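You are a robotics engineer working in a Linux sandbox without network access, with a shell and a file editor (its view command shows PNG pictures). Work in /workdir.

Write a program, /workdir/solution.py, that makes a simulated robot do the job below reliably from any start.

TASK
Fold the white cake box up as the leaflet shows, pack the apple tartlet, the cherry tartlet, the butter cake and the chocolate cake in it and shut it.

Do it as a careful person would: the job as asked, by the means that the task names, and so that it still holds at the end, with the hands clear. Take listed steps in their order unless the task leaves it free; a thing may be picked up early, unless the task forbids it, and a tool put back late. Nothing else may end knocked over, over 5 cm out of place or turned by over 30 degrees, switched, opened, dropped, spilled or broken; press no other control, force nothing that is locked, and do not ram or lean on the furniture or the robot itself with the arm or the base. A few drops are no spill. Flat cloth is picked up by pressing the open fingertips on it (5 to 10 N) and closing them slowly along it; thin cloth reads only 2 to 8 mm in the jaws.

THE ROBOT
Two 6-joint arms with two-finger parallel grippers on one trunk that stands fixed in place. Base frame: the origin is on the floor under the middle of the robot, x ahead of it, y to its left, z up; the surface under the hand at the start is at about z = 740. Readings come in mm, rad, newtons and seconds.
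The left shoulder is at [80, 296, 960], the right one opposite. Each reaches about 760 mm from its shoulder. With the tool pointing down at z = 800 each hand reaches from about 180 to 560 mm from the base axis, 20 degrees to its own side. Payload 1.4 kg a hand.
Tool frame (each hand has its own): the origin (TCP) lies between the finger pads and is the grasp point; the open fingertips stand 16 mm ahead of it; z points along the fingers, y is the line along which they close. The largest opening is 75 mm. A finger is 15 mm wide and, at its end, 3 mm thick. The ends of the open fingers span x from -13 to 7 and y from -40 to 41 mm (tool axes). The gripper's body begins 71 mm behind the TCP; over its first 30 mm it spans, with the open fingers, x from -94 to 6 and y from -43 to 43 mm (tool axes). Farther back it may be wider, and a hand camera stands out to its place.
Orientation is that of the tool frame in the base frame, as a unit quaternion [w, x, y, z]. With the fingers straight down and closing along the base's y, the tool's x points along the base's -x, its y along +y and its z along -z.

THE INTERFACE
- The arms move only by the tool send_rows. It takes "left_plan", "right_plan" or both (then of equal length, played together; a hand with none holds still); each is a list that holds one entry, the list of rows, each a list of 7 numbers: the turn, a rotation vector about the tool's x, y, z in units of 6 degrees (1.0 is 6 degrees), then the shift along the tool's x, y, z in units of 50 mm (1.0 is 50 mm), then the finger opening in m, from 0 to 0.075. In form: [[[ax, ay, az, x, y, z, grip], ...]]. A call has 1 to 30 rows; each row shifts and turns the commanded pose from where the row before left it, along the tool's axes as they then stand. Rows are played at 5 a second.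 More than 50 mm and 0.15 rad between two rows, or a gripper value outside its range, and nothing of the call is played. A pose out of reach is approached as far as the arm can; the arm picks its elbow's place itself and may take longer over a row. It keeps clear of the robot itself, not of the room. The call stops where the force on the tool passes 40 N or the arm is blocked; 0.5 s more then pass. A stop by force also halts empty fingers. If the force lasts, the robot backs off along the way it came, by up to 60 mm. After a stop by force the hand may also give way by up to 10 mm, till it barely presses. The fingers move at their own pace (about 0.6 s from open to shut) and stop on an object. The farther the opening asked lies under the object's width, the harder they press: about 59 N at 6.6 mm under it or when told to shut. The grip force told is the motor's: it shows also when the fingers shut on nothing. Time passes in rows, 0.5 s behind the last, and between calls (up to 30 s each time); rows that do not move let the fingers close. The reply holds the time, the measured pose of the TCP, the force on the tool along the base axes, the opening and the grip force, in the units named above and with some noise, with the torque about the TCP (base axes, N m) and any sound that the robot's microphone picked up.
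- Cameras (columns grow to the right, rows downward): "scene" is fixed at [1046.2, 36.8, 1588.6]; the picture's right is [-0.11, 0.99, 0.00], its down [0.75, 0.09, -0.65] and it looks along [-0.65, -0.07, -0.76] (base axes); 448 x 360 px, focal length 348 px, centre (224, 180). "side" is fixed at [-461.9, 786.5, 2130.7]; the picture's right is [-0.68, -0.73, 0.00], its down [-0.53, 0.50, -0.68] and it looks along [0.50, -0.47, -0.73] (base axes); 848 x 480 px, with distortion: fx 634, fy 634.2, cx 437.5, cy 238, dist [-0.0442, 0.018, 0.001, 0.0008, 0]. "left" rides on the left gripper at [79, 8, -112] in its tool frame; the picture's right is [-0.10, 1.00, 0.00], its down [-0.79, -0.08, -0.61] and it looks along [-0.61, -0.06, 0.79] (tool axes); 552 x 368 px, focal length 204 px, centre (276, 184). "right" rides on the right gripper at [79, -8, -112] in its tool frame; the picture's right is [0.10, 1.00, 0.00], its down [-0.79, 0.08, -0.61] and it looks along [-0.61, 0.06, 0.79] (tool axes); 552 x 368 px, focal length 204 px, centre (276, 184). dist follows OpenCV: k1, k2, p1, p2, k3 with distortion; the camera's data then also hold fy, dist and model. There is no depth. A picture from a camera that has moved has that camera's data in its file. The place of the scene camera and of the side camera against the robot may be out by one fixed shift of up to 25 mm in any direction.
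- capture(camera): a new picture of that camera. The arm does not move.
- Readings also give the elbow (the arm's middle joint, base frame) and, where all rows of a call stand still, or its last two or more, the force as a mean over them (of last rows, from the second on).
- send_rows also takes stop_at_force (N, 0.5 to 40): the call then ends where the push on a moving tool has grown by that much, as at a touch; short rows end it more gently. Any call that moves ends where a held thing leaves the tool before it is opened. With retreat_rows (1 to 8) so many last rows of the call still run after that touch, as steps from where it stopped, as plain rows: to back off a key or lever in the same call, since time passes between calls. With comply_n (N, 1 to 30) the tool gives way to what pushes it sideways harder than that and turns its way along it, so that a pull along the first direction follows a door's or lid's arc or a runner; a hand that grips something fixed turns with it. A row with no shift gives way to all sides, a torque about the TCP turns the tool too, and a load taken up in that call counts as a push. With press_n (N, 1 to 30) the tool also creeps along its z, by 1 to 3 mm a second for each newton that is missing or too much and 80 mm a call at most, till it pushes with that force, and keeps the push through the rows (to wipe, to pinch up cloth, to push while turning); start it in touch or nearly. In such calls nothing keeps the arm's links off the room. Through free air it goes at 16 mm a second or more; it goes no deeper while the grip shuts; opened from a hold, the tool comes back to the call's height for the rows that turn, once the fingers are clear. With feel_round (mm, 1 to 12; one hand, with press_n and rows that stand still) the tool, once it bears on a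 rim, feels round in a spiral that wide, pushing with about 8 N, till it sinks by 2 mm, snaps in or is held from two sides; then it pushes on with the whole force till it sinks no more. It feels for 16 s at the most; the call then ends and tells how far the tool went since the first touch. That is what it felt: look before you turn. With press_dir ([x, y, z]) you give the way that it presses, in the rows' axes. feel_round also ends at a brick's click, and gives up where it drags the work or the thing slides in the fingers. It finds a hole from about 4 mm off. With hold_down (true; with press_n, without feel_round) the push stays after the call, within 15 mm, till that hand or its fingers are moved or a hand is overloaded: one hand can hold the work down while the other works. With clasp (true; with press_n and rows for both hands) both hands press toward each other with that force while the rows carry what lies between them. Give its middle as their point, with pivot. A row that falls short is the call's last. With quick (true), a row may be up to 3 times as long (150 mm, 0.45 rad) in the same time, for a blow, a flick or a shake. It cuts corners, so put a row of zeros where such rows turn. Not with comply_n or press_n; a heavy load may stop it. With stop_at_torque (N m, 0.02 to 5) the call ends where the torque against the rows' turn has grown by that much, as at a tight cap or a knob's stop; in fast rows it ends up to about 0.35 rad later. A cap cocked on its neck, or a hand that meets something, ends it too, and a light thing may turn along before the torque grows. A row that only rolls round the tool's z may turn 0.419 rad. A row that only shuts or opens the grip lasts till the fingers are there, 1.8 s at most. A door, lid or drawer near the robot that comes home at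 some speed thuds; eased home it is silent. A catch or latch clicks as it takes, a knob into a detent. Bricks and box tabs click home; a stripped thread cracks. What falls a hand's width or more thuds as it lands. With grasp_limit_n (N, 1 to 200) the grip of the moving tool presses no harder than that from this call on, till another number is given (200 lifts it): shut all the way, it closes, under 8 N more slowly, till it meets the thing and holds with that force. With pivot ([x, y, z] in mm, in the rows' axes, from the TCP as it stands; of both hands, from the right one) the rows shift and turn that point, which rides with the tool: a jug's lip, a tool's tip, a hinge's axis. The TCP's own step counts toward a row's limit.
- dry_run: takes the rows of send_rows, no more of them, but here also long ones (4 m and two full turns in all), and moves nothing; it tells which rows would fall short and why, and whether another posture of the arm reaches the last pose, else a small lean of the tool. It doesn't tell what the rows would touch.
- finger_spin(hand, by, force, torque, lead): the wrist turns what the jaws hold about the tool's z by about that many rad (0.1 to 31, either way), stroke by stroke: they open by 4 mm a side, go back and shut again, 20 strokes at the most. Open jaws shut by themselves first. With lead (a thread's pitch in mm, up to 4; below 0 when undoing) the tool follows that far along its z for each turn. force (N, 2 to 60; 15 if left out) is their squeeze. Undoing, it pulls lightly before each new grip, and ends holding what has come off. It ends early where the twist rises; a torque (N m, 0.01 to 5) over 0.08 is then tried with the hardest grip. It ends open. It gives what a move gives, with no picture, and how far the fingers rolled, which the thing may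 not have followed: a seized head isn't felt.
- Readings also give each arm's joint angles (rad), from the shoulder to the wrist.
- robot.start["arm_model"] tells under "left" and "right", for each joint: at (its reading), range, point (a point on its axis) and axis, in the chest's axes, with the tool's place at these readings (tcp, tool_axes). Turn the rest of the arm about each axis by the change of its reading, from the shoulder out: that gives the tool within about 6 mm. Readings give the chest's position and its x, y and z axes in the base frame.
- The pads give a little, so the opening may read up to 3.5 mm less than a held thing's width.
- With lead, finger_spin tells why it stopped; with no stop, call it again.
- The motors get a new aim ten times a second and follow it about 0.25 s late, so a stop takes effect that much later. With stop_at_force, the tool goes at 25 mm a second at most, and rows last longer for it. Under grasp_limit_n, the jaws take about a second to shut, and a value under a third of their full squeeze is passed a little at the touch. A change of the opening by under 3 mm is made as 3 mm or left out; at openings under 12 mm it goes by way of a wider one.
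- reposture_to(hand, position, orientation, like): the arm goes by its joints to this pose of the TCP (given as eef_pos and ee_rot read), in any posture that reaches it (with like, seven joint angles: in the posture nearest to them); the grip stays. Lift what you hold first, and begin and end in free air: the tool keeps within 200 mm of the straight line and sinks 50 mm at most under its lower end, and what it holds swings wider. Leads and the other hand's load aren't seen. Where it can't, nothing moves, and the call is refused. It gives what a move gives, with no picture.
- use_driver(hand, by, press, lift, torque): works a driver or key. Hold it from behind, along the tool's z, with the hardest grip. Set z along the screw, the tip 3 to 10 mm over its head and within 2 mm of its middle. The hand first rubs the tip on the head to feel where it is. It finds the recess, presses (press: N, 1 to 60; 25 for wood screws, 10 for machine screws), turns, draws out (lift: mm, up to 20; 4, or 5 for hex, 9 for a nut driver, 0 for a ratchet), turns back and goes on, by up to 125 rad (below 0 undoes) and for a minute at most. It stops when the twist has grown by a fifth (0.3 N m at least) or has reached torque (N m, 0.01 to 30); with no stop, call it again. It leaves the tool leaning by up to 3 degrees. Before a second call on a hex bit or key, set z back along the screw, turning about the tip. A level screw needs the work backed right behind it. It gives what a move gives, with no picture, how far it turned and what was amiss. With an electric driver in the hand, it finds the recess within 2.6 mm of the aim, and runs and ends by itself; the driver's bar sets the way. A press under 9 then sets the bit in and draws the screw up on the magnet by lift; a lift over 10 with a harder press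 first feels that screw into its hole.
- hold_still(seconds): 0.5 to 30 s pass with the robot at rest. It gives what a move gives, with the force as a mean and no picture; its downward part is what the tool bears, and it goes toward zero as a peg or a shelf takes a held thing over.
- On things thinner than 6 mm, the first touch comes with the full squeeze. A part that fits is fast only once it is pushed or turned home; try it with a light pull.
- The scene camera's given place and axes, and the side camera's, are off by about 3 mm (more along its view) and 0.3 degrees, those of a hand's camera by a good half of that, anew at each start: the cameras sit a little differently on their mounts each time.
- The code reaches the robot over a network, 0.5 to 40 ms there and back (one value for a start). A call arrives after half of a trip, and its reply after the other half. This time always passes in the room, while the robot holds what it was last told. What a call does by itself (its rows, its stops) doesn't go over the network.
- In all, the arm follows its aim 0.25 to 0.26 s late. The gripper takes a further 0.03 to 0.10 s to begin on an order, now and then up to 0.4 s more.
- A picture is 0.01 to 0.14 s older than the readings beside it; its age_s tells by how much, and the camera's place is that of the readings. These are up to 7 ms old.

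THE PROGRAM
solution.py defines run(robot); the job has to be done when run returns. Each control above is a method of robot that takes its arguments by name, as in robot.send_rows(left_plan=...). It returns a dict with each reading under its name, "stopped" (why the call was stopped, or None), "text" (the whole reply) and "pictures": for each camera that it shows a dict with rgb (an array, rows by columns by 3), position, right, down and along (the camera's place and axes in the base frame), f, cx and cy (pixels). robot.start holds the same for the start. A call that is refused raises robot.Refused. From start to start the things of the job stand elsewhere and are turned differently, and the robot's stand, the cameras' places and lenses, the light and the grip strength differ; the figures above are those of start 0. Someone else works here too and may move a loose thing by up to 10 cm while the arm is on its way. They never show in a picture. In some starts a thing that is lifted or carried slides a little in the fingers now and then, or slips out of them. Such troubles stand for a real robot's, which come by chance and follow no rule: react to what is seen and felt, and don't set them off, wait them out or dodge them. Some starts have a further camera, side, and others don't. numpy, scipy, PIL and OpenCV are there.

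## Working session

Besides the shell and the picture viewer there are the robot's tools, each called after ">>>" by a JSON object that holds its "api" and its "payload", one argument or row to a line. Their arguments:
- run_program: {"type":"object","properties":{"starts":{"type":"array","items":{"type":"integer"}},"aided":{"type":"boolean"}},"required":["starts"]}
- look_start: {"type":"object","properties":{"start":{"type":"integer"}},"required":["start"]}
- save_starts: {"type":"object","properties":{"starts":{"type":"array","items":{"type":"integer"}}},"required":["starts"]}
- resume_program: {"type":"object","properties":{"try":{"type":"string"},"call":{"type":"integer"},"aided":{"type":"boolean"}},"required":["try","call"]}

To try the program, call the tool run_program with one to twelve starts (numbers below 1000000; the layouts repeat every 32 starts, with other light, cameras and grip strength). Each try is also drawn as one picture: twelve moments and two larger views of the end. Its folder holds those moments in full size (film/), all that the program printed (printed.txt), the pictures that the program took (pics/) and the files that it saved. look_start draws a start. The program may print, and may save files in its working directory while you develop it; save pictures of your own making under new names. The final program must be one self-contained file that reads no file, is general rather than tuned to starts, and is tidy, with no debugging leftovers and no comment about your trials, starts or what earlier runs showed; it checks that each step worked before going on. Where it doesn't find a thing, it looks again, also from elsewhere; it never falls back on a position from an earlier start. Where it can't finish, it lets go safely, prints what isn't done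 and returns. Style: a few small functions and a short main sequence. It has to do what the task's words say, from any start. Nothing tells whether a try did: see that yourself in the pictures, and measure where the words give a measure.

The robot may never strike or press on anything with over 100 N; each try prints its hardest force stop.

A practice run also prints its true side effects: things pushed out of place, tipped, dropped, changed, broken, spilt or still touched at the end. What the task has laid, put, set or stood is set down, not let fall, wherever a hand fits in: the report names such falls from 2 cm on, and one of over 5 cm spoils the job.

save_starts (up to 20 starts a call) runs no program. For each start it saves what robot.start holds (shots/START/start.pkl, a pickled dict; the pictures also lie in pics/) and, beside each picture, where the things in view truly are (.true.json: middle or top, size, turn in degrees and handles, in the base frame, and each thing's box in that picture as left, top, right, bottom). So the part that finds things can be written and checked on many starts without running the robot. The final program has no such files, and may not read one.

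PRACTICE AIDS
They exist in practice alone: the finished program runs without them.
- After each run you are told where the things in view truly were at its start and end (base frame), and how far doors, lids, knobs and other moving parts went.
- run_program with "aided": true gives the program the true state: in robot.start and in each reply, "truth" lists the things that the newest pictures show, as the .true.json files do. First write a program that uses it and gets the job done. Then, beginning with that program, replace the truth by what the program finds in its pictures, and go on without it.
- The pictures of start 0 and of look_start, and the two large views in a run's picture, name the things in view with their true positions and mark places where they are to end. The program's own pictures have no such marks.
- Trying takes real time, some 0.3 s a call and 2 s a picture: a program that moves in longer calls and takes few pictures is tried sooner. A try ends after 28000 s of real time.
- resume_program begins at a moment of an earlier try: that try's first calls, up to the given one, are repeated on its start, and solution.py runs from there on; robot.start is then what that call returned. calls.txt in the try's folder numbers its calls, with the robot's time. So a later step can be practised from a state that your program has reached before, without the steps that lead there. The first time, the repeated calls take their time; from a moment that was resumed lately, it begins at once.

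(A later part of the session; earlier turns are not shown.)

```bash
cd /workdir && cat src/h_fold.py
```

```text
PRIED = 5
# For sides and wings: the points of the edge to take, where to hold for prying and for bending, and places that suit.
FLAPS = {'side': ([(134, y) for y in (0, 30, -30, 55, -55)], [(103, y) for y in (0, -35, 35)],
                  list(itertools.product((-15, -40), (0, -45, 45))), [(400, 0, -90)]),
         'wing': ([(121.5, y) for y in (190, 176, 210)], [(99, 190), (99, 165)],
                  list(itertools.product((-15, -45), (135, 170, 205))), [(345, 0, -90)])}


def rubbing(rig, panel, states, roll):
    """Ways for the inner face of one finger to take a point of a panel's edge along through the states."""
    hand, kind = panel.split()
    width, out = 45, np.cross(Z, PANELS[panel][2])
    frames = [panel_poses(np.eye(4), {**rig.angles, **angles})[panel] for angles in states]
    picks = np.unique(np.linspace(0, len(states) - 1, 2 + len(states) // 15).astype(int))
    scenes = {k: rig.scene([panel] if roll > 10 else PANELS, **states[k]) for k in picks}
    finger = unit(Z + np.tan(np.radians(roll)) * out)
    along = np.array([F[:3, :3] @ out for F in frames])
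    past = np.cross(finger, along) @ PANELS[panel][2]
    inward = -np.where(past[:, None] > 0, along, finger)
    for (cost, (x, y)), lean, flip in itertools.product(enumerate(FLAPS[kind][0]), (0, -15, 15, -30, 30, -42, 42), (1, -1)):
        R = facing(np.tan(np.radians(roll)) * Z - out, -Z, lean, flip)
        arc = np.array([apply(F, [SIGN[hand] * x, y, -SKIN]) for F in frames])
        first = min((arc[0, 2] - 5 * abs(R[2, 0])) / finger[2], 12)
        overlap = np.interp(np.maximum.accumulate(past), (0, 0.4), (first, 12 - 5 * abs(R[2, 0])))
        path = [tool_at(p, R, TIP - flip * width / 2 * Y) for p in arc + overlap[:, None] * inward]
        stations = [(pose(14 * out + 30 * Z) @ path[0], 0), (pose(14 * out) @ path[0], 0)] + [(path[k], k) for k in scenes]
        for arm in rig.arms:
            yield arm, abs(lean) / 4 + cost, [(rig.box @ T, width, scenes[k]) for T, k in stations], path, out, along


def engage(rig, option):
    """Bring the fingertip down beside the panel's edge, and against it."""
    arm, _, stations, path, out, _ = option
    rig.travel(arm, *stations[0][:2])
    rig.look(arm)
    steer(rig, arm, [(pose(off * out + up * Z) @ path[0], -inward * out - down * Z) for off, up, inward, down in (
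        (13, 18, 0, 0), (12, 9, 0, 0), (12, 4, 0, 0), (12, 1, 0, 0), (11, 0, 0, 1.5), (7, 0, 1, 2), (3, 0, 1.5, 2),
        (0, 0, 2.5, 3), (0, 0, 3.9, 3), (0, 0, 5.6, 3), (0, 0, 7, 3))]); peek(rig, 'edge', arm)


def pry(rig, panel):
    """Hold a panel down and tip the rest of the blank up by the opposite edge, so that the panel stays a little raised."""
    hand, kind = panel.split()
    s, (_, spots, _, wishes) = SIGN[hand], FLAPS[kind]
    states = [{'roll': -s * by, panel: by} for by in np.r_[0:6:0.75, 6:43:2]]
    option = held_down(rig, 'pry up the ' + panel, lambda: rubbing(rig, f'{OPPOSITE[hand]} {kind}', states, 8), [(s * x, y) for x, y in spots], 26, wishes)
    arm, _, _, path, out, along = option
    engage(rig, option)
    steer(rig, arm, list(zip(path, 1.2 * np.cross(PANELS[panel][2], -along) - 7 * along))); peek(rig, 'top', arm)
    down = path[:12:-1]
    steer(rig, arm, [(T, -press * out) for T, press in zip(down, np.linspace(6, 2, len(down)))]
          + [(pose(off * out + up * Z) @ path[12], NO_PUSH) for off, up in ((0, -2), (4, -2), (10, -2), (20, -2), (20, 10))])
    let_go(rig); peek(rig, 'pried', arm)
    rig.angles[panel] = PRIED
    rig.confirm(arm, panel, RAISED, 6)


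def bend(rig, panel, top=160, force=4.3):
    """Push a raised panel over with a fingertip, well past upright, and let its crease set there."""
    hand, kind = panel.split()
    (_, _, spots, wishes), now = FLAPS[kind], rig.angles[panel]
    bends = np.r_[np.arange(now, 40, 2.5), np.arange(top, max(40, now), -4)[::-1]]
    option = held_down(rig, 'bend the ' + panel, lambda: rubbing(rig, panel, [{panel: a} for a in bends], 25), [(SIGN[hand] * x, y) for x, y in spots], 26, wishes)
    arm, _, _, path, out, along = option
    engage(rig, option)
    normal = np.cross(PANELS[panel][2], along)
    ways = normal * np.interp(bends, (65, 90), (1, 1.33))[:, None] - along * np.interp(bends, (9, 65), (1.5, 0))[:, None]
    cuts = np.unique(np.r_[0, np.searchsorted(bends, (60, 90, 120, 140)), len(bends)])
    for part in [*map(slice, cuts, cuts[1:]), slice(-1, None), slice(-1, None)]:
        steer(rig, arm, list(zip(path[part], force * ways[part])))
        force += 0.6 * arm.lag(rig.box[:3, :3] @ normal[part][-1])
    peek(rig, f'bent {force:.1f}', arm)
    rig.wait(6)
    rest = KEEPS * top
    back = np.flatnonzero(bends > rest - 8)[::-2]
    steer(rig, arm, [(path[k], force * ways[k] * max(0, bends[k] - rest) / (top - rest)) for k in back]
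          + [(pose(off * out + up * Z) @ path[back[-1]], NO_PUSH) for off, up in ((6, 4), (12, 15), (15, 30), (15, 45))])
    let_go(rig); peek(rig, 'set', arm)
    rig.angles[panel] = 88
    rig.confirm(arm, panel, UPRIGHT, 8)


def tuck(rig, ear):
    """Pinch an ear and twist it in, well past square, and let its crease set there."""
    side, s = PANELS[ear][0], SIGN[ear.split()[0]]
    spots = list(itertools.product((0, -60 * s), (-150, -100, -45, 0, 45, 100, 150, 200)))
    now, leans = {**rig.angles, side: min(rig.angles[side], 86)}, [a + b for a in (-90, 90) for b in (0, -10, 10, -20, 20, -30, 30)]
    ways = lambda: ((arm, cost + (156 - top) / 2, *rest) for top in (156, 151) for ahead in (10, 30, 50)
                    for arm, cost, *rest in pinching(rig, ear, [(112, 102), (109, 115)], leans, sweep({**now, ear: now.get(ear, 0) + ahead}, {ear: top})))
    grasp = held_down(rig, 'fold the ' + ear, ways, spots, 14, [(390, 0, -105), (340, 0, -10)])
    arm, first, top = grasp[0], grasp[5][0][ear], grasp[5][-1][ear]
    pinch(rig, grasp, {ear: 10, side: 2})
    follow(rig, grasp, {ear: top}); peek(rig, 'bent', arm)
    rig.wait(6)
    follow(rig, grasp, {ear: max(KEEPS * top, first)})
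    release(rig, arm, STRADDLE + max(0, first - KEEPS * top))
    let_go(rig); peek(rig, 'folded', arm)
    rig.angles[ear] = KEEPS * top
    rig.look(arm, (2, 1))


def tip_forward(rig, front):
    """Hold the front wall down and tip the box up by a side, so that the wall stays raised."""
    states = sweep(rig.angles, {'pitch': 46, front: 46})
    ways = lambda: (way for hand in SIGN for way in pinching(rig, hand + ' side', [(110, 20), (110, 45), (110, 58)], range(-50, 51, 10), states))
    grasp = held_down(rig, 'tip the box forward', ways, list(itertools.product((0, -35, 35, -68, 68), (-108,))), 20, [(480, 0, -70), (420, 0, -50), (400, 0, -25)])
    arm = grasp[0]
    pinch(rig, grasp, {grasp[3]: 3})
    follow(rig, grasp, {'pitch': 46, front: 46}, push=3 * Z); peek(rig, 'tipped', arm)
    rig.wait(4)
    follow(rig, grasp, {'pitch': 27, front: 27}, push=Z)
    let_go(rig)
    follow(rig, grasp, {'pitch': 0})
    release(rig, arm); peek(rig, 'down', arm)
    rig.angles[front] = 21
    rig.confirm(arm, front, 12, 6)


CHAIN = 'front', 'top', 'inner'


def rolling(rig, states, pushes):
    """Ways for the back of one finger to push the front wall up and the inner wall over, while the other opens to come down outside."""
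    frames = [panel_poses(np.eye(4), state)['inner'] for state in states]
    widths = [np.interp(state['top'], (15, 48), (12, 48)) for state in states]
    scenes = {k: rig.scene(('floor', *CHAIN), **states[k]) for k in np.linspace(0, len(states) - 1, 7).astype(int)}
    for x, lean, flip in itertools.product((0, 45, -45), (0, -15, 15, -30, 30, -40, 40), (1, -1)):
        R, path = facing(Y, -Z, lean, flip), []
        for F, state, width in zip(frames, states, widths):
            roll = turn(X, np.interp(state['front'], (45, 90), (6, 0)))
            finger = roll @ unit([0, 0.21, 1])
            inward = F[:3, 1] if np.cross(finger, F[:3, 1])[0] > 0 else -finger
            edge = apply(F, [x, -174.5 if x else -171.5, -SKIN])
            path.append(tool_at(edge + ((17 if x else 14) - 5 * abs(R[2, 0])) * inward, roll @ R, TIP + flip * (width / 2 + 2) * Y))
        home = tool_at([x, -70.5, 3.5 + 5 * abs(R[2, 0])], R)
        stations = [(pose([0, -14, up]) @ path[0], 0) for up in (35, 0)] + [(path[k], k) for k in scenes] + [(home, len(path) - 1)]
        for arm in rig.arms:
            yield arm, abs(lean) / 4, [(rig.box @ T, widths[k], scenes[k], rig.box[:3, :3] @ pushes[k]) for T, k in stations], path, home, widths


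def roll_over(rig, _):
    """Push the front wall up and the inner wall over the ears, squeeze the two together and press the tabs into their slots."""
    stops = (rig.angles['front'], 0, 0), (rig.angles['front'] + 18, 7, 6), (90, 7, 6), (90, 90, 10), (90, 90, 25)
    states = sweep(*(dict(zip(CHAIN, stop)) for stop in stops), step=3.5)
    frames = [panel_poses(np.eye(4), state)['inner'] for state in states]
    total = np.array([sum(state.values()) for state in states])
    forces = np.interp(total, (total[0], total[0] + 25, 103, 115, 190, 195), (0, 2.6, 2.2, 4.6, 5.4, 7))
    pushes = [force * F[:3, 2] - F[:3, 1] * np.interp(a, (55, 85), (-force, 0)) for force, F, a in zip(forces, frames, total)]
    spots = list(itertools.product((-40, -20, 0, 20, 40), (20, 42)))
    arm, _, stations, path, home, widths = held_down(rig, 'roll the front wall over', lambda: rolling(rig, states, pushes), spots, 17, [(400, -30, -45), (400, 0, -25)])
    rig.travel(arm, *stations[0][:2])
    rig.look(arm, free={'front': 5}); peek(rig, 'behind', arm)
    rows = [(pose([0, y, z]) @ path[0], NO_PUSH, 12) for y, z in ((-14, 24), (-14, 12), (-14, 0), (-10, 0), (-5, 0))]
    steer(rig, arm, rows + list(zip(path, pushes, widths))); peek(rig, 'rolled', arm)
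    top, rig.clicks = path[-1][2, 3] - home[2, 3], 0
    steer(rig, arm, [(pose([0, 13, top]) @ home, [0, 1, -8], 36)] * 2
          + [(pose([0, 13, up]) @ home, [0, 2, -9], 36) for up in np.linspace(top, 0, 12)] + [(pose(13 * Y) @ home, [0, 2, -3], 36)]); peek(rig, 'down', arm)
    steer(rig, arm, [(pose(max(w - 10, 0) / 2 * Y) @ home, [0, 2, -1], w) for w in (32, 28, 24, 20, 16, 12, 8, 4, 0, 0, 0)]); peek(rig, 'squeezed', arm)
    rig.angles.update(dict.fromkeys(CHAIN, 90))
    steer(rig, arm, [(pose(up * Z) @ home, NO_PUSH, 24) for up in (0, 0, 10, 25, 40, 55, 68)])
    rig.look(arm, (4, 2))
    top = pose([0, 1.5, 48]) @ home
    steer(rig, arm, [(pose(up * Z) @ top, NO_PUSH, 0) for up in (20, 20, 12, 6, 2)] + [(top, -force * Z, 0) for force in (3, 8, 14, 20, 26, 30)]); peek(rig, 'pressed', arm)
    rig.wait(3)
    steer(rig, arm, [(pose(up * Z) @ top, -force * Z) for up, force in ((0, 20), (0, 10), (0, 0), (15, 0), (30, 0))])
    let_go(rig); peek(rig, f'locked {rig.clicks}', arm)
    if not rig.clicks:
        raise Trouble('the tabs did not click home')


def braced(rig, holds, state):
    """The holds, checked also against where the other hand takes the box."""
    scene = rig.scene(DOUBLE, **state)
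    return [(arm, cost, stations + [(*stations[2][:2], scene)], *rest) for arm, cost, stations, *rest in holds]


def fold_flap(rig, flap):
    """One hand tips the box by its front wall so that the other can take the flap by one end, stand the lid up with it, and fold it."""
    tipped = {**rig.angles, 'pitch': 26}
    states = sweep(tipped, {'pitch': 0, 'back': 50}, {'back': 90}, {'back': 55}, {flap: 95})
    ways = lambda: (way for s in (1, -1) for way in pinching(rig, flap, [(-s * 56, 285)], s * np.arange(40, 111, 10), states, tipped, 60))
    holds = lambda _: braced(rig, pinching(rig, 'front', [(x, 95, 3.5) for x in (0, 55, -55)], range(-45, 46, 15), sweep(rig.angles, tipped)), {'back': 90, 'lid': 10})
    grasp, hold = arrange(rig, 'fold the flap', lambda least: best_pair(rig, ways(), holds, least), [(390, 0, -75), (400, 0, -45), (400, 0, -15)])
    arm = grasp[0]
    rig.make_room(arm)
    pinch(rig, hold, {})
    follow(rig, hold, {'pitch': 28}, push=-1.5 * Z); peek(rig, 'tipped', hold[0])
    carried(rig, hold); log('   carried', rig.place, rig.angles['pitch'])
    pinch(rig, grasp, None)
    follow(rig, grasp, {'pitch': 0, 'back': 50}, {'back': 92}, push=2, helper=hold); peek(rig, 'upright', arm)
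    rig.wait(6)
    follow(rig, grasp, {'back': 55}, helper=hold)
    follow(rig, grasp, {flap: 95}, push=-1.2); peek(rig, 'bent', arm)
    rig.wait(4)
    follow(rig, grasp, {flap: 55})
    release(rig, arm); peek(rig, 'free', arm)
    carried(rig, hold)
    release(rig, hold[0])
    rig.angles['back'] = 40
    survey(rig, ['back', flap])
```

```bash
cd /workdir && cat src/i_pack.py src/j_shut.py src/k_main.py src/dbg.py dev/main.py
```

```text
BERTHS = [(-35, 31, 21), (35, 31, 21), (-35, -28, 21), (35, -28, 21)]
CAKE = np.array([(17 * np.cos(a), 17 * np.sin(a), -9) for a in np.radians(range(0, 360, 60))])


def packed(rig):
    """The tops of the cakes that are seen in the box, in its frame, and of the others."""
    tops = np.array(spot_cakes(rig))
    local = apply(inv(rig.box), tops)
    inside = np.all(np.abs(local[:, :2]) < (78, 62), 1)
    return list(local[inside]), list(tops[~inside])


def cake_blocks(tops):
    return [block(on_table(*top[:2], yaw), (-24, -14, 0), (24, 14, top[2] - TABLE)) for top in tops for yaw in (0, 60, 120)]


def gripping(arm, top, lean, width, scene):
    """Ways for the fingers to stand on either side of a cake, leaned that much about the line along which they close."""
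    for yaw in range(-105, 106, 15):
        T = tool_at(top - (15 - lean / 12) * Z, arm.leaning(top, lean, yaw, yaw), TIP + (lean / 4.5 - 5) * X)
        yield arm, abs(yaw) / 40, [(pose(up * Z) @ T, width, scene) for up in (TABLE + 78 - top[2], 25, 0)], top


def packing(rig, inside, outside, least):
    """For each cake outside: what stands round it, the way to take it, and the way to set it in the box with the same lean."""
    inside, scene, boards, plans = [apply(rig.box, top) for top in inside], rig.scene(['floor']), rig.low, []
    for k, top in enumerate(outside):
        rig.low, ways = cake_blocks(inside + outside[k + 1:]), []
        berths = [berth for berth in apply(rig.box, BERTHS) if all(np.linalg.norm((berth - other)[:2]) > 42 for other in inside)]
        for arm, lean in itertools.product(rig.arms, (0, 10, 20, 28, 35, 42)):
            for score, take in rig.ranked(gripping(arm, top, lean, 75, scene))[:1]:
                sets = ((arm, cost + n / 2, *rest) for n, berth in enumerate(berths) for _, cost, *rest in gripping(arm, berth, lean, 60, scene))
                ways += [(min(score, 12) + 2 * other - lean / 10, take, put) for other, put in rig.ranked(sets, least=least)[:1]]
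        if ways:
            plans.append((rig.low, *max(ways, key=lambda way: way[0])[1:]))
            inside.append(plans[-1][2][3])
    rig.low = boards
    return len(plans) == len(outside) and plans


def take(rig, option):
    """Come over a cake, look where it is till the hand is right above it, grip it lightly and lift it."""
    arm, _, ((above, *_), _, (T, *_)), top = option
    rig.make_room(rig.other(arm))
    rig.travel(arm, above, 75)
    shift, off = np.zeros(3), np.full(3, 9)
    for _ in range(3):
        if np.linalg.norm(off) > 6:
            rig.go(arm, pose(shift + 32 * Z) @ T, step=10)
            view = rig.snap(arm); note_cake(rig, view, top)
            off = min((seen - top - shift for *_, seen in view.cakes(top)), key=np.linalg.norm, default=np.full(3, 99)); log('  cake off', off)
            if np.linalg.norm(off) > 25:
                raise Trouble('a cake is not where it was')
            shift += off
    T = pose(shift) @ T
    rig.move(arm, [pose(up * Z) @ T for up in (32, 26, 20, 14, 9, 5, 2, 0)]); peek(rig, 'round', arm)
    rig.move(arm, [T] * 3, 0, grasp_limit_n=3.5); peek(rig, 'gripped', arm)
    if not 40 < arm.width < 58:
        raise Trouble('missed a cake')
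    arm.load, arm.source = np.c_[apply(inv(T), top + shift + CAKE), np.full(len(CAKE), 9)], T
    rig.go(arm, pose(shift) @ above, step=8); peek(rig, 'lifted', arm)


def carry(rig, arm, T):
    """Take a cake straight across if that way is free."""
    way = arm.joints(np.array(line(arm.true(arm.aim), T, 20)))
    if rig.margin(arm, way, arm.width, rig.scene(), rig.body(rig.other(arm))).min() > 0:
        rig.go(arm, T, step=20)
    else:
        rig.travel(arm, T)


def set_down(rig, arm, T):
    rig.move(arm, [pose(up * Z) @ T for up in (54, 47, 40, 33, 26, 19, 12, 7, 3, 1, 0, -1)]); peek(rig, 'set', arm)
    arm.load = NO_LOAD
    rig.move(arm, [T] * 3 + line(T, pose(60 * Z) @ T, 8), 60, grasp_limit_n=200); peek(rig, 'left', arm)


def pack(rig, _):
    """Set each cake that is still outside on a free part of the box's floor, and count them again."""
    inside, outside = packed(rig)
    plans = arrange(rig, 'pack the cakes', lambda least: packing(rig, inside, outside, least), [(390, 0, -75), (400, 0, -15)])
    box, boards = rig.box, rig.low
    for rig.low, grasp, (arm, _, stations, berth) in plans:
        log('plan pack', arm.name, grasp[3].round(), apply(inv(box), berth).round(), 'lean', np.degrees(np.arccos(-stations[0][0][2, 2])))
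        take(rig, grasp)
        carry(rig, arm, rig.box @ inv(box) @ stations[0][0])
        rig.look(arm); peek(rig, 'over', arm)
        set_down(rig, arm, rig.box @ inv(box) @ stations[-1][0]); log('   cakes', true_cakes(rig))
    rig.low = boards
    rig.angles['cakes'] = len(packed(rig)[0])


LID = 'back', 'lid', 'flap', 'right wing', 'left wing', 'right back ear', 'left back ear'
BEAK = turn(X, 45) @ np.c_[Y, X, -Z]


def cupping(state, lean, flip):
    """The open hand with one fingertip on the lid and, once that is well over, the other behind the back wall: pose, opening, lever."""
    F = panel_poses(np.eye(4), state)['lid']
    lever, angle = np.interp(state['back'] + state['lid'], (95, 140), (118, 58)), np.radians(max(state['lid'], 55))
    span = 58 * np.sin(angle) + 2, 58 * np.cos(angle) + 15
    R = turn(X, -np.degrees(np.arctan2(span[1], span[0]))) @ facing(Y, -Z, lean, flip)
    width = np.hypot(*span) + np.interp(state['lid'], (45, 55), (5, 0))
    return tool_at(apply(F, [0, 120.7 + lever, -SKIN - 5 * abs(R[2, 0])]), R, TIP - flip * width / 2 * Y), width, lever


def shutting(rig, states):
    """Ways to bring the lid over."""
    scenes = {k: rig.scene(LID, **states[k]) for k in np.linspace(0, len(states) - 1, 8).astype(int)}
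    for arm, lean, flip in itertools.product(rig.arms, (0, -12, 12, -24, 24), (1, -1)):
        stations = [(*cupping(states[k], lean, flip)[:2], scenes[k]) for k in scenes]
        stations = [(pose([0, 30, up]) @ stations[0][0], *stations[0][1:]) for up in (45, 0)] + stations
        yield arm, abs(lean) / 3, [(rig.box @ T, *rest) for T, *rest in stations], (lean, flip)


def poking(state, rest):
    """The shut fingers, set steeper than they rest, with their foremost corner against the flap."""
    F = panel_poses(np.eye(4), state)['flap']
    return tool_at(apply(F, [0, 259 + 30, -SKIN]), rest[:3, :3] @ turn(Y, -20), [6, 0, 16])


def tucking(rig, lids, flaps):
    """Ways for the shut fingers to lie on the front wall while the lid comes over, and then to push the flap in."""
    scenes = [rig.scene(DOUBLE, **state) for state in lids[::5]]
    for arm, swivel in itertools.product(rig.arms, (0, 10, -10, 20, -20)):
        T = tool_at([0, -70.5, 48], turn(Z, swivel) @ BEAK, [-10, 0, 10])
        stations = [(pose([0, -20, 40]) @ T, scenes[0])] + [(pose(6 * Z) @ T, scene) for scene in scenes]
        stations += [(poking(state, T), rig.scene(('lid', 'flap', *DOUBLE), **state)) for state in flaps[::5]]
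        yield arm, abs(swivel) / 4, [(rig.box @ T, 0, scene) for T, scene in stations], T


def bring_over(rig, arm, style, lids):
    """Push the back wall up and the lid over, with as much force as the fingertip turns out to need."""
    first, width, _ = cupping(lids[0], *style)
    steer(rig, arm, [(pose([0, y, z]) @ first, NO_PUSH, width) for y, z in ((30, 30), (30, 15), (30, 0), (20, 0), (10, 0))])
    more = 0
    for part in [*np.array_split(lids, 4), lids[-1:]]:
        rows = []
        for state in part:
            T, width, lever = cupping(state, *style)
            normal = panel_poses(np.eye(4), state)['lid'][:3, 2]
            moment = 180 * min(1, 0.2 + (state['back'] + state['lid'] - lids[0]['back'] - lids[0]['lid']) / 40)
            rows.append((T, (moment / (lever + 47 * (state['back'] < 90)) + more) * normal, width))
        steer(rig, arm, rows)
        more += 0.6 * arm.lag(rig.box[:3, :3] @ normal)
    rig.angles = lids[-1]; peek(rig, f'over {more:.1f}', arm)


def feed_in(rig, arm, style, helper, rest, flaps, down):
    """One hand pushes the flap in while the other lowers the lid, till the flap is behind the front wall."""
    first, B, more = poking(flaps[0], rest), rig.box[:3, :3], np.zeros(3)
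    rig.travel(helper, rig.box @ pose([0, -10, 25]) @ first)
    steer(rig, helper, [(pose([0, -by, 2.5 * by]) @ first, NO_PUSH) for by in (7, 4, 2)]); peek(rig, 'touch', helper)
    for part in [*np.array_split(flaps, 4), flaps[-1:], *np.array_split(down, 4)]:
        rows = {arm: [], helper: []}
        for state in part:
            frames = panel_poses(np.eye(4), state)
            poke = 0.093 * (state['flap'] - flaps[0]['flap']) * frames['flap'][:3, 2] + more
            T, width, _ = cupping({**state, 'back': 90, 'lid': state['back'] + state['lid'] - 92}, *style)
            push = 2 * frames['lid'][:3, 2]
            push[1] = min(push[1], -0.7 * poke[1])
            rows[arm].append((rig.box @ T, width, B @ push))
            rows[helper].append((rig.box @ poking(state, rest), 0, B @ poke))
        rig.together({hand: tuple(zip(*rows[hand])) for hand in rows})
        more += [0, *(0.5 * helper.lag(B @ way) for way in (Y, Z))]; peek(rig, 'flap', helper)
    (T, width, _), fade = cupping({'back': 90, 'lid': 79}, *style), (0.6, 0.3, 0, 0, 0, 0)
    rig.together({arm: ([rig.box @ T] * 6, width, [B @ [0, -1 - 3 * part, -4] for part in fade]),
                  helper: ([rig.box @ pose([0, -y, 2]) @ poking(down[-1], rest) for y in (0, 2, 5, 12, 20, 30)], 0, np.outer(fade, B @ poke))}); peek(rig, 'out', helper)


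def shut(rig, _):
    """Bring the lid over while the box is held by its front wall, feed the flap in and press the lid home."""
    lids = sweep({'lid': 0, **rig.angles}, {'back': 90, 'lid': max(8, rig.angles.get('lid', 0))}, {'lid': 57}, step=4)
    flaps = sweep(lids[-1], {'back': 85, 'lid': 64, 'flap': 103}, step=4)
    down = sweep(flaps[-1], {'lid': 81, 'flap': 102}, step=2)
    plan = lambda least: best_pair(rig, shutting(rig, lids + down), lambda _: tucking(rig, lids, flaps + down), least)
    (arm, _, stations, style), (helper, _, posts, rest) = arrange(rig, 'shut the lid', plan, [(390, 0, 0), (460, 0, 0)])
    rig.make_room(arm)
    rig.travel(helper, *posts[0][:2])
    rig.look(helper)
    steer(rig, helper, [(pose(up * Z) @ rest, NO_PUSH) for up in (30, 20, 12, 6, 2)] + [(rest, -force * Z) for force in (2, 5, 8, 10)]); peek(rig, 'holding', helper)
    rig.travel(arm, *stations[0][:2])
    bring_over(rig, arm, style, lids)
    steer(rig, helper, [(rest, -5 * Z)] + [(pose([0, y, z]) @ rest, NO_PUSH) for y, z in ((0, 0), (0, 5), (-15, 8), (-30, 8), (-45, 8))])
    feed_in(rig, arm, style, helper, rest, [lids[-1], *flaps[1:]], down)
    T = pose([0, 16, 2]) @ rest
    rig.go(helper, rig.box @ pose([0, -45, 45]) @ T)
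    steer(rig, helper, [(pose([0, y, z]) @ T, -force * Z) for y, z, force in (
        (-20, 45, 0), (0, 45, 0), (0, 35, 0), (0, 26, 1), (0, 18, 3), (0, 10, 4), (0, 4, 5), (0, 0, 7), (0, 0, 12))]); peek(rig, 'home', helper)
    rig.go(arm, backed(arm.true(arm.aim), 50), 75)
    rig.wait(8)
    steer(rig, helper, [(pose(z * Z) @ T, -force * Z) for z, force in ((0, 8), (0, 4), (0, 0), (5, 0), (15, 0), (30, 0), (50, 0))]); peek(rig, 'shut', helper)
    rig.angles.update(back=88, lid=93, flap=86)
    survey(rig, ['lid', 'back'])


RAISED, UPRIGHT = 5.5, 76
# The steps in the leaflet's order: what to do, to which part, and how far that part has got when it is done.
STEPS = [*((pry, side, RAISED) for side in SIDES), *((bend, side, UPRIGHT) for side in SIDES),
         *((tuck, f'{hand} {end} ear', UPRIGHT) for hand in SIGN for end in ('front', 'back')),
         (tip_forward, 'front', 12), (roll_over, 'inner', 85),
         *((pry, wing, RAISED) for wing in WINGS), *((bend, wing, UPRIGHT) for wing in WINGS),
         (fold_flap, 'flap', 35), (pack, 'cakes', 4), (shut, 'lid', 85)]
LOOSE = {'inner': CHAIN, 'flap': LID[:3], 'cakes': (), 'lid': LID[:3]}


def withdraw(rig):
    """Let go of everything without harm; a cake goes back where it came from."""
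    for arm in sorted(rig.arms, key=lambda arm: arm is rig.holder):
        with contextlib.suppress(Trouble):
            if len(arm.load):
                carry(rig, arm, pose(54 * Z) @ arm.source)
                set_down(rig, arm, arm.source)
            elif arm.true()[2, 3] < TABLE + 170:
                release(rig, arm, min(75, arm.width + 24), grasp_limit_n=200)
    rig.holder, rig.angles = None, {name: a for name, a in rig.angles.items() if name not in MOVES}


def run(robot):
    rig, tries, loose = Rig(robot), collections.Counter(), ()
    work(rig, tries, loose)


def work(rig, tries, loose):
    left = lambda: [step for step in STEPS if rig.angles.get(step[1], 0) < step[2]]
    while left() and tries[left()[0]] < 5:
        action, part, _ = step = left()[0]
        try:
            if loose is not None:
                survey(rig, loose)
                loose = None
                continue
            tries[step] += 1; log('STEP', action.__name__, part, rig.reply['t'] if 't' in rig.reply else ''); save(rig, f'{sum(tries.values()):02d}')
            action(rig, part)
        except Trouble as trouble:
            log('TROUBLE', trouble)
            tries[step] += loose is not None
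            loose = LOOSE.get(part, [part])
            withdraw(rig)
    with contextlib.suppress(Trouble):
        rig.clear()
    for action, part, _ in left():
        print('Not done:', action.__name__.replace('_', ' '), part)
import pickle
np.set_printoptions(precision=1, suppress=True, linewidth=190)
def log(*a):
    print(*[round(float(v), 1) if isinstance(v, (float, np.floating)) else v for v in a], file=open('log.txt', 'a'))
NAMES = {'front wall': 'front', 'wall top': 'top', 'inner wall': 'inner', 'back wall': 'back', 'lid flap': 'flap', 'right lid wing': 'right wing', 'left lid wing': 'left wing'}
def true_angles(tr):
    return {NAMES.get(t['name'][15:], t['name'][15:]): t['now'] for t in tr or [] if 'now' in t}
def true_box(tr):
    for t in tr or []:
        if t['name'] == 'white cake box': return np.array([*t['centre'], t['yaw'], t['tilt']])
def brief(a):
    return ' '.join(''.join(w[0] for w in k.split()) + ('' if ' ' in k else k[1:3]) + f'={v:.1f}' for k, v in sorted(a.items()) if abs(v) > 1.6)
def record(rig, view, C, S, free, fit):
    n = rig.robot.calls
    pickle.dump(dict(pic=view.pic, C=C, S=S, free=free, angles=dict(rig.angles), truth=rig.truth, place=rig.place.copy(), pose=view.pose), open(f'look{n:03d}.pkl', 'wb'))
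    ta = true_angles(rig.truth)
    log(f'  look{n}', *getattr(view, 'stats', ()), *((fit[0], ' '.join(f"{k}:{fit[2][k]:.1f}/{ta.get(k)}" for k in free), 'BELIED' * int(view.belies(inv(nudge(C, fit[0])), fit[2], np.eye(4)))) if fit else ['none']))
def truth_now(rig, cam):
    rig.truth = rig.robot.capture(camera=cam).get('truth')
def peek(rig, tag, arm, cam=None):
    truth_now(rig, cam or arm.name); B = inv(rig.box)
    a, c = apply(B @ arm.true(), TIP), apply(B @ arm.true(arm.aim), TIP)
    log(f' {rig.robot.calls}', tag, 'off', a - c, np.degrees(rotvec((B @ arm.true())[:3, :3] @ (B @ arm.true(arm.aim))[:3, :3].T)), 'F', B[:3, :3] @ arm.force, 'w', arm.width, rig.reply[arm.name + '_grip_force'], 'oF', B[:3, :3] @ rig.other(arm).force,
        '|', true_box(rig.truth), brief(true_angles(rig.truth)), *rig.robot.heard); rig.robot.heard.clear()
def save(rig, name):
    d = {k: v for k, v in rig.__dict__.items() if k not in ('robot', 'reply', 'view', 'last')}
    d['arms'] = [a.__dict__ for a in rig.arms]; d['holder'] = rig.holder and rig.holder.name
    d['calls'] = rig.robot.calls
    pickle.dump(d, open(name + '.pkl', 'wb'))
    log('SAVED', name, 'at call', rig.robot.calls)
class Count:
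    def __init__(self, robot, n=0):
        self.r, self.calls, self.start, self.Refused = robot, n, robot.start, robot.Refused
        self.heard = []
    def __getattr__(self, k):
        def f(**kw):
            self.calls += 1
            r = getattr(self.r, k)(**kw)
            self.heard += [f'{key}={v}' for key, v in r.items() if not key.startswith(('left', 'right', 'chest')) and key not in ('t', 'text', 'pictures', 'truth', 'stops so far', 'stopped') and v and not key.startswith('stopped')]
            return r
        return f
def load(robot, f):
    d = pickle.load(open('/workdir/runs/' + f + '.pkl', 'rb'))
    rig = Rig.__new__(Rig)
    rig.__dict__.update(d)
    rig.robot = robot and Count(robot, d['calls'])
    rig.arms = []
    for a in d['arms']:
        arm = Arm.__new__(Arm); arm.load = NO_LOAD; arm.__dict__.update(a); rig.arms.append(arm)
    rig.holder = {a.name: a for a in rig.arms}.get(d['holder'])
    rig.__dict__.setdefault('tall', []); rig.__dict__.setdefault('low', list(d.get('things', {}).values())); rig.__dict__.setdefault('table', None)
    rig.reply = robot and robot.start; rig.__dict__.setdefault('force', 0)
    return rig
def true_things(rig, start):
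    import json, glob
    th = {t['name']: t for f in glob.glob(f'/workdir/shots/{start % 32}/pics/*.true.json') for t in json.load(open(f))['things']}
    rig.place = np.array([*th['white cake box']['centre'][:2], th['white cake box']['yaw']])
    for pair in (('apple tartlet', 'cherry tartlet'), ('butter cake', 'chocolate cake')):
        a, b = (np.array(th[n]['centre'][:2]) for n in pair)
        rig.low.append(block(on_table(*(a + b) / 2, np.degrees(np.arctan2(*(b - a)[::-1]))), (-88, -48, 0), (88, 48, 28)))
def cheat(rig, cam='scene'):
    truth_now(rig, cam); a = true_angles(rig.truth); rig.angles.update(a); log('  cheat', true_box(rig.truth), brief(a))

def begin(robot):
    """A rig placed by the true positions of the layout that the start's truth matches."""
    import json, glob
    rig = Rig(Count(robot))
    tb = true_box(robot.start['truth'])
    def dist(n):
        for f in glob.glob(f'/workdir/shots/{n}/pics/*.true.json'):
            b = true_box(json.load(open(f))['things'])
            if b is not None: return np.abs(b - tb).sum()
    rig.layout = min(range(32), key=dist)
    true_things(rig, rig.layout)
    return rig
def why(rig, option, others=()):
    arm, out = option[0], {}
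    for i, (T, width, scene, *_) in enumerate(option[2]):
        q = arm.joints(T); fingers, hand, links, hull = arm.balls(q, width, T); body = np.r_[hand, links]; things = [*STAND, *rig.tall, *rig.low]
        sl = np.degrees(np.r_[np.minimum(q - arm.range[:, 0], arm.range[:, 1] - q), q[2] - 0.45])
        parts = {f'J{sl.argmin() + 1}': 2.5 * sl.min(), 'body-things': room(body, [TOP, *things]) - 5, 'body-box': room(body, scene[0]) - 5, 'fing-things': room(fingers, things) - 3, 'fing-box': 4 * room(fingers, scene[1]),
                 'fing-table': 4 * (min(fingers[:, 2] - fingers[:, 3]) - TABLE + 7), 'self': apart(body[:len(HAND)], body[len(HAND) + 4:]) + 10, 'stand': room(hull, STAND) - 10}
        if len(others): parts.update({'other': apart(hull, others) - 15})
        for k, v in parts.items():
            if v < out.get(k, (20,))[0]: out[k] = round(v), i
    return out
def whynot(rig, options, others=(), n=6):
    rows = [(o, why(rig, o, others)) for o in options]
    rows.sort(key=lambda r: -min([v[0] for v in r[1].values()], default=20))
    for o, w in rows[:n]: print(o[0].name, round(o[1], 1), w)
    return [r[0] for r in rows]
def note_views(rig, views):
    pickle.dump(dict(views=[(v.pic, v.pose) for v in views], place=rig.place, angles=rig.angles), open(f'views{rig.robot.calls:03d}.pkl', 'wb'))
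    log('survey', rig.place, true_box(rig.truth), 'low', len(rig.low), 'tall', len(rig.tall))
def true_cakes(rig):
    B = inv(on_table(*true_box(rig.truth)[[0, 1, 3]])) if true_box(rig.truth) is not None else np.eye(4)
    return [(t['name'][:4], apply(B, t['centre']).round(), t.get('tilt')) for t in rig.truth or [] if t['name'].endswith(('tartlet', 'cake'))]
def note_cake(rig, view, top):
    pickle.dump(dict(pic=view.pic, pose=view.pose, truth=rig.truth, top=top), open(f'cake{rig.robot.calls:03d}.pkl', 'wb'))

def harmless(f):
    def g(*a, **k):
        try: return f(*a, **k)
        except Exception as e: log('DEBUG ERROR', f.__name__, repr(e))
    return g
record, peek, save, note_views, true_cakes, note_cake = map(harmless, (record, peek, save, note_views, true_cakes, note_cake))
def run(robot):
    work(Rig(Count(robot)), collections.Counter(), ())
```

```bash
cd /workdir && cat tools/L tools/S; cat tools/dry.py; ls runs | tail -12; awk '/STEP shut/,0' runs/046_start20/log.txt | cut -c1-330 | head -40
```

```text
#!/bin/bash
# last run's log (or the one named)
d=${1:-$(ls /workdir/runs | tail -1)}; cut -c1-${2:-260} /workdir/runs/$d/log.txt; tail -3 /workdir/runs/$d/printed.txt 2>/dev/null
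#!/bin/bash
# last log without the tray's angles
/workdir/tools/L "$@" | sed -E 's/ (fro|inn|top|l[bf]e|r[bf]e|ls|rs)=[-0-9.]+//g'
"""Run solution.run without physics: python3 tools/dry.py [-v] [-see] layouts...   (-see: with drawn pictures and the real vision code)"""
import sys, time, pickle, json, glob, os, io, contextlib
os.environ['OMP_NUM_THREADS'] = os.environ['OPENBLAS_NUM_THREADS'] = '1'
sys.path.insert(0, '/workdir')
import numpy as np, cv2, solution as S
cv2.setNumThreads(0)
from multiprocessing import Pool
CHARTS = pickle.load(open('/workdir/shots/charts.pkl', 'rb'))
V, SEE = '-v' in sys.argv, '-see' in sys.argv
NAMES = 'apple tartlet', 'cherry tartlet', 'butter cake', 'chocolate cake'
class Fake:
    Refused = Exception
    def __init__(self, n):
        self.n, self.start = n, pickle.load(open(f'/workdir/shots/{n}/start.pkl', 'rb'))
        self.start['truth'] = [t for f in glob.glob(f'/workdir/shots/{n}/pics/*.true.json') for t in json.load(open(f))['things']]
        th = {t['name']: t for t in self.start['truth']}; b = th['white cake box']
        self.place = np.array([*b['centre'][:2], b['yaw']]); self.cakes = [np.array(th[k]['centre']) for k in NAMES]
        self.t = 0; self.pics = 0; self.held = None
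    def hold_still(self, seconds): self.t += seconds; return {}
    def hear(self, *a): pass
    def capture(self, camera):
        rig = Fake.rig; self.pics += 1
        arm = {a.name: a for a in rig.arms}.get(camera, rig.arms[0]); p = dict(self.start['pictures'][arm.name])
        mount = S.inv(S.Arm(self.start, arm.name).read) @ S.View(p).pose; C = arm.read @ mount
        p.update(position=C[:3, 3], right=C[:3, 0], down=C[:3, 1], along=C[:3, 2])
        v = S.View(p); v.pose = arm.true() @ mount; img = np.zeros_like(p['rgb']); img[:] = 105, 130, 165
        for b in CHARTS[self.n % 32][2]:
            T = S.inv(np.r_[b[:, :4], [[0, 0, 0, 1]]]); img[S.draw(v.shape, [[v.pixels(S.apply(T, (b[:, 4] - 4) * [[1, 1, -.5], [1, -1, -.5], [-1, -1, -.5], [-1, 1, -.5]]))]]) > 0] = 190, 130, 70
        img[v.silhouette(rig.box if rig.table is not None else S.on_table(*self.place), rig.angles) > 0] = 190
        for c in self.cakes:
            a = np.linspace(0, 6.28, 30); P = np.vstack([c + np.c_[25.5 * np.cos(a), 25.5 * np.sin(a), 0 * a + z] for z in (-9, 9)])
            if S.apply(S.inv(v.pose), P)[:, 2].min() > 30: cv2.fillPoly(img, [cv2.convexHull(np.int32(v.pixels(P) * 8))], (110, 45, 20), shift=3)
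        p['rgb'] = img
        return {'pictures': {camera: p}}
def play(self, plans, **o):
    r = getattr(self.robot, 'r', self.robot); Fake.rig = self
    for arm, steps in plans.items():
        for q, g, p in steps:
            if arm.slack(q) < -8: raise S.Trouble(f'out of reach {arm.name} {np.degrees(q).round()}')
            q = np.clip(q, *arm.range.T)
            arm.aim = arm.q = q; arm.grip = g; arm.width = max(g, 2.2)
            if o.get('grasp_limit_n', 99) < 9 and g < 30 and not r.held:
                d = [np.linalg.norm(c - arm.true()[:3, 3]) for c in r.cakes]
                if min(d) < 20: r.held = arm, int(np.argmin(d)), S.apply(S.inv(arm.true()), r.cakes[int(np.argmin(d))])
            if r.held and r.held[0] is arm:
                r.cakes[r.held[1]] = S.apply(arm.true(), r.held[2]); arm.width = max(g, 50)
                if g > 52: r.held = None
        arm.read = arm.chain(arm.q)
    r.t += 0.2 * len(steps) + 0.5; self.reply = {}; self.clicks += 2
    return True
S.Rig.play = play
S.Rig.hear = lambda *a: None
real_chart = S.chart
def chart(rig, views):
    if SEE: real_chart(rig, views)
    r = getattr(rig.robot, 'r', rig.robot); rig.table, tall, rig.low = CHARTS[r.n % 32]
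    rig.tall = [b for b in tall if S.room(np.array([[350, 0, 800, 0]]), [b]) < 480 and -b[:, :3].T[0] @ b[:, 3] > 330]
S.chart = chart
if SEE: S.PRIED = 10
if not SEE:
    class Blind: fitted = True
    S.Rig.look = lambda *a, **k: Blind
    S.Rig.confirm = lambda rig, arm, panel, *a: rig.angles.update({panel: {S.PRIED: 10}.get(rig.angles[panel], min(rig.angles[panel], 87 if 'side' in panel else 96))})
    def survey(rig, *a):
        r = getattr(rig.robot, 'r', rig.robot); r.t += 25; r.pics += 4
        if rig.table is None: rig.place = r.place
        Fake.rig = rig; rig.reply = {}; rig.clear()
        chart(rig, [])
    S.survey = survey
    def snap(rig, arm):
        r = getattr(rig.robot, 'r', rig.robot)
        class V: cakes = staticmethod(lambda p: [(1, -k, c + 9 * S.Z) for k, c in enumerate(r.cakes) if np.linalg.norm(c - p) < 100])
        rig.last = V
        return V
    S.Rig.snap = snap
S.peek = S.cheat = S.save = S.record = S.note_views = S.note_cake = S.true_cakes = lambda *a, **k: None
def one(n):
    out = []
    S.log = lambda *a: out.append(' '.join(str(round(float(v))) if isinstance(v, (float, np.floating)) else str(v) for v in a) + f' @{time.time() - t:.0f}') if str(a[0]).startswith(('plan', 'TROUBLE')) else None
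    def withdraw(rig): raise S.Trouble(out[-1][8:] + ' after ' + ' '.join(([o for o in out if o.startswith('plan')] or ['-'])[-1].split('(')[0].split()[1:]) + f' at {rig.place.round()}')
    S.withdraw = withdraw
    r = Fake(n); t = time.time(); os.chdir('/tmp'); text = io.StringIO()
    try:
        with contextlib.redirect_stdout(text): S.run(r)
        end = text.getvalue().strip().replace('\n', ' / ') or 'ok'
    except S.Trouble as e: end = 'TROUBLE ' + str(e)
    return f'{n}: {end} sim {r.t:.0f}s cpu {time.time() - t:.0f}s moves {sum(o.startswith("plan move [") for o in out)}' + (''.join('\n    ' + o for o in out) if V else '')
if __name__ == '__main__':
    ns = [int(a) for a in sys.argv[1:] if a[0] != '-'] or range(32)
    if '-p' in sys.argv:
        import cProfile, pstats, signal
        def stop(*a): raise S.Trouble('time')
        signal.signal(signal.SIGALRM, stop); signal.alarm(150)
        cProfile.run('print(one(ns[0]))', '/tmp/prof'); pstats.Stats('/tmp/prof').sort_stats('cumtime').print_stats(38); sys.exit()
    with Pool(2) as p:
        for line in p.imap(one, ns): print(line, flush=True)
043_start7
044_start2
044_start26
044_start7
045_start13
045_start20
045_start26
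045_start5
046_start13
046_start20
046_start26
046_start5
STEP shut lid 945.4
SAVED 17 at call 473
plan move [369.  -2. -80.] [460.   0.   0.]
  look476 49 73 330 none
 479 pinched off [0.3 1.6 0.3] [ 0.4 -0.2 -0.2] F [0.9 0.3 1.3] w 2.2 50.0 oF [-0.3  0.8  0.1] | [372.  -6. 742. -81.   0.] bac=40.2 fro=89.5 inn=98.2 lbe=89.0 lfe=89.6 ls=88.7 rbe=92.0 rfe=89.6 rs=88.9 top=80.8
  look482 143 155 303 [-1.3 -2.4 -1.4  0.1  0.2 -0.3]  
 483 moved off [ 1.1  1.8 -0.7] [0.2 0.1 0.3] F [ 1.3  1.1 -1.1] w 34.1 0.0 oF [ 1.1  0.5 -0.6] | [462.   0. 741.  -1.   0.] bac=40.2 fro=89.5 inn=98.2 lbe=89.0 lfe=89.8 ls=88.6 lw=98.0 rfe=89.6 rs=88.9 top=80.8
plan shut the lid ('left', 0.0) ('right', 0.0)
  look485 143 154 202 [-1.2 -2.2 -1.   0.1 -0.   0.2]  
 487 holding off [-0.2 -1.1 -0.9] [-0.5  0.3 -0.4] F [-0.2 -0.6 12.2] w 0.0 36.3 oF [ 0.8 -0.1  0.3] | [462.   0. 741.  -1.   0.] bac=40.2 fro=89.7 inn=98.2 lbe=89.0 lfe=90.1 ls=88.7 rbe=92.0 rfe=89.6 rs=88.9 top=80.8
RESYNC left [-0.1 -1.1  1.9 -1.9 -0.   0.7]
 497 over 5.8 off [ 2.  -0.8 15.9] [-1.5  0.7  0.1] F [0.1 4.8 9.5] w 68.6 0.1 oF [-0.8 -1.  11.8] | [462.   0. 741.  -1.   0.] bac=90.6 fla=52.5 fro=90.5 inn=98.1 lbe=91.5 lfe=90.8 lid=45.1 rbe=92.1 rfe=90.1 top=80.9
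 501 touch off [ 1.  -0.5  1.2] [ 0.1 -0.3 -0.1] F [-0.1  0.8  0. ] w 0.0 36.7 oF [0.2 4.5 9.3] | [462.  -1. 741.  -1.   0.] bac=90.6 fla=52.5 fro=89.5 inn=98.1 lbe=91.9 lw=98.0 lid=45.2 rs=88.9 rw=98.9 top=81.0
 503 flap off [-2.3 -2.  -2.9] [-0.6  0.3  0. ] F [-0.7 -0.5  0.7] w 0.0 35.9 oF [-1.1  1.5  5.2] | [462.  -4. 741.  -1.   0.] bac=90.6 fla=52.5 fro=89.5 inn=98.1 lbe=91.8 lfe=89.6 lw=98.0 lid=44.1 rw=98.9 top=81.0
 505 flap off [-2.3  3.8 -5.1] [-0.3  0.4  0.2] F [ 0.2 -0.3  0.4] w 0.0 36.3 oF [-3.7  2.   6.1] | [462.  -4. 741.  -1.   0.] bac=90.6 fla=52.5 fro=89.5 inn=98.1 lbe=91.8 lfe=89.6 lw=98.0 lid=44.2 rw=98.9 top=81.0
 507 flap off [-3.5  9.3 -2.2] [0.8 0.1 0.8] F [ 0.1 -0.4  1.4] w 0.0 36.0 oF [-1.6  2.7  5.6] | [462.  -5. 741.  -1.   0.] bac=90.6 fla=52.5 fro=89.5 inn=98.1 lbe=91.8 lfe=89.6 lw=98.0 lid=44.6 rw=98.9 top=81.0
 509 flap off [-4.3  7.3  0.5] [1.2 0.4 0.6] F [-1.4 -3.3  1. ] w 0.0 36.4 oF [-2.6  4.9  6.6] | [462.  -5. 741.  -1.   0.] bac=90.6 fla=53.3 fro=89.5 inn=98.1 lbe=91.8 lfe=89.6 lw=98.0 lid=44.7 rw=98.9 top=81.0
 511 flap off [-4.   7.1  0.6] [1.2 0.4 0.5] F [-1.7 -2.5  1.1] w 0.0 36.7 oF [-2.3  4.7  6.6] | [462.  -5. 741.  -1.   0.] bac=90.6 fla=53.4 fro=89.5 inn=98.1 lbe=91.8 lfe=89.6 lw=98.0 lid=44.7 rw=98.9 top=81.0
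 513 flap off [-3.4  5.7  2.5] [0.8 0.3 0.2] F [-0.3 -3.   0.7] w 0.0 36.5 oF [-2.3  4.2  5.4] | [462.  -5. 741.  -1.   0.] bac=90.6 fla=54.0 fro=89.5 inn=98.1 lbe=91.8 lfe=89.6 lid=47.1 rfe=89.6 rw=98.9 top=81.0
 515 flap off [-3.5  3.   1. ] [0.3 0.7 0.6] F [-0.6 -2.4  0.5] w 0.0 36.0 oF [-1.4  4.1  5.9] | [462.  -5. 741.  -1.   0.] bac=90.6 fla=57.3 fro=89.5 inn=98.1 lbe=91.8 lfe=89.6 lid=51.8 rfe=89.6 rw=98.9 top=81.0
 517 flap off [-3.5  1.  -0.2] [0.2 0.7 0.5] F [-0.3 -2.6  0.6] w 0.0 36.5 oF [-2.5  3.2  5.5] | [462.  -5. 741.  -1.   0.] bac=90.6 fla=58.6 fro=89.5 inn=98.1 lbe=91.9 lfe=89.6 lid=55.1 rfe=89.6 rw=98.9 top=81.0
 519 flap off [-3.3  0.9  2.5] [0.  0.5 0.4] F [ 0.5 -2.5  0.8] w 0.0 36.7 oF [-3.1  4.3  6. ] | [463.  -5. 741.  -1.   0.] bac=90.6 fla=61.4 fro=89.5 inn=98.1 lbe=91.8 lfe=89.6 lid=56.9 rfe=89.6 rw=98.9 top=81.0
 521 out off [-2.1  2.7 -0.9] [ 0.4  0.4 -0.2] F [ 1.2  0.6 -0.7] w 0.0 37.0 oF [-2.   2.2  8. ] | [463.  -8. 741.  -1.   0.] bac=90.5 fla=41.8 fro=89.4 inn=98.0 lbe=90.2 lfe=89.6 lid=64.1 rfe=89.6 rw=98.9 top=81.0
 524 home off [ -0.4 -20.8  -3.2] [-2.8  2.4 -2.4] F [ -4.3 -10.   18.3] w 0.0 36.3 oF [-0.3  3.1  7.2] | [465.  -3. 741.   0.   0.] bac=84.5 fla=74.9 fro=90.6 inn=91.7 lbe=89.1 lfe=90.6 lid=71.2 rfe=90.1 rw=98.9 top=87.4
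 528 shut off [2.9 0.6 1.8] [-0.4 -0.1 -0.4] F [ 0.4 -0.5 -0.8] w 0.0 36.1 oF [-1.9  2.4 -0.4] | [467.   9. 741.   1.   0.] bac=85.6 fla=50.9 fro=89.4 inn=90.3 lbe=89.2 lfe=89.6 lw=97.9 lid=52.5 rw=98.9 top=88.8
RESYNC right [ 0.2  0.1 -1.4  0.8 -0.1  0.3]
  look534 149 173 393 [-3.1 -4.  -4.  -0.1 -1.5  1.3] lid:29.8/37.8 back:57.6/None 
  look536 113 141 205 [-0.  -1.2 -0.5  0.1  0.1 -0.3]  
RESYNC right [ 0.1 -0.3  1.5 -1.3  0.7 -0.1]
  look542 184 197 260 [-0.9  1.4  2.8 -0.   0.1 -0.1] lid:50.1/49.6 back:49.8/50.2 
  look544 76 86 234 [-8.8 -0.4 -4.1  0.1 -0.6 -0.6]  BELIED
survey [461.6  15.6   1.6] [467.   9. 741.   0.   0.] low 1 tall 5
STEP shut lid 1076.7
SAVED 18 at call 546
plan shut the lid ('left', 0.0) ('right', 0.0)
  look548 145 153 215 [-2.1 -1.  -1.3  0.1 -0.1 -0.2]  BELIED
 550 holding off [-1.8 -2.8 -2.6] [-1.   1.2 -0.7] F [-1.8  0.5 11. ] w 0.0 36.6 oF [-0.2  0.8  0.1] | [467.   9. 741.   0.   0.] bac=35.8 fro=89.5 inn=90.3 lbe=89.0 lfe=89.6 ls=89.2 rbe=89.4 rfe=89.6 rs=89.2 top=88.8
 558 over 28.0 off [ 0.2 30.3  4.6] [8.9 0.3 1.3] F [-4.4 17.8 33.2] w 71.3 17.0 oF [-1.4 -3.3 11.8] | [472.  -6. 741.   2.   0.] fla=65.9 fro=90.6 inn=89.6 lfe=90.2 lw=97.9 lid=81.0 rfe=90.1 rw=98.9 top=89.5
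STOP stopped in row 5 (left hand): the force on the tool passed its limit at 40 N (the readings are from after the stop); the commanded pose is now the measured one
TROUBLE an arm was stopped
```

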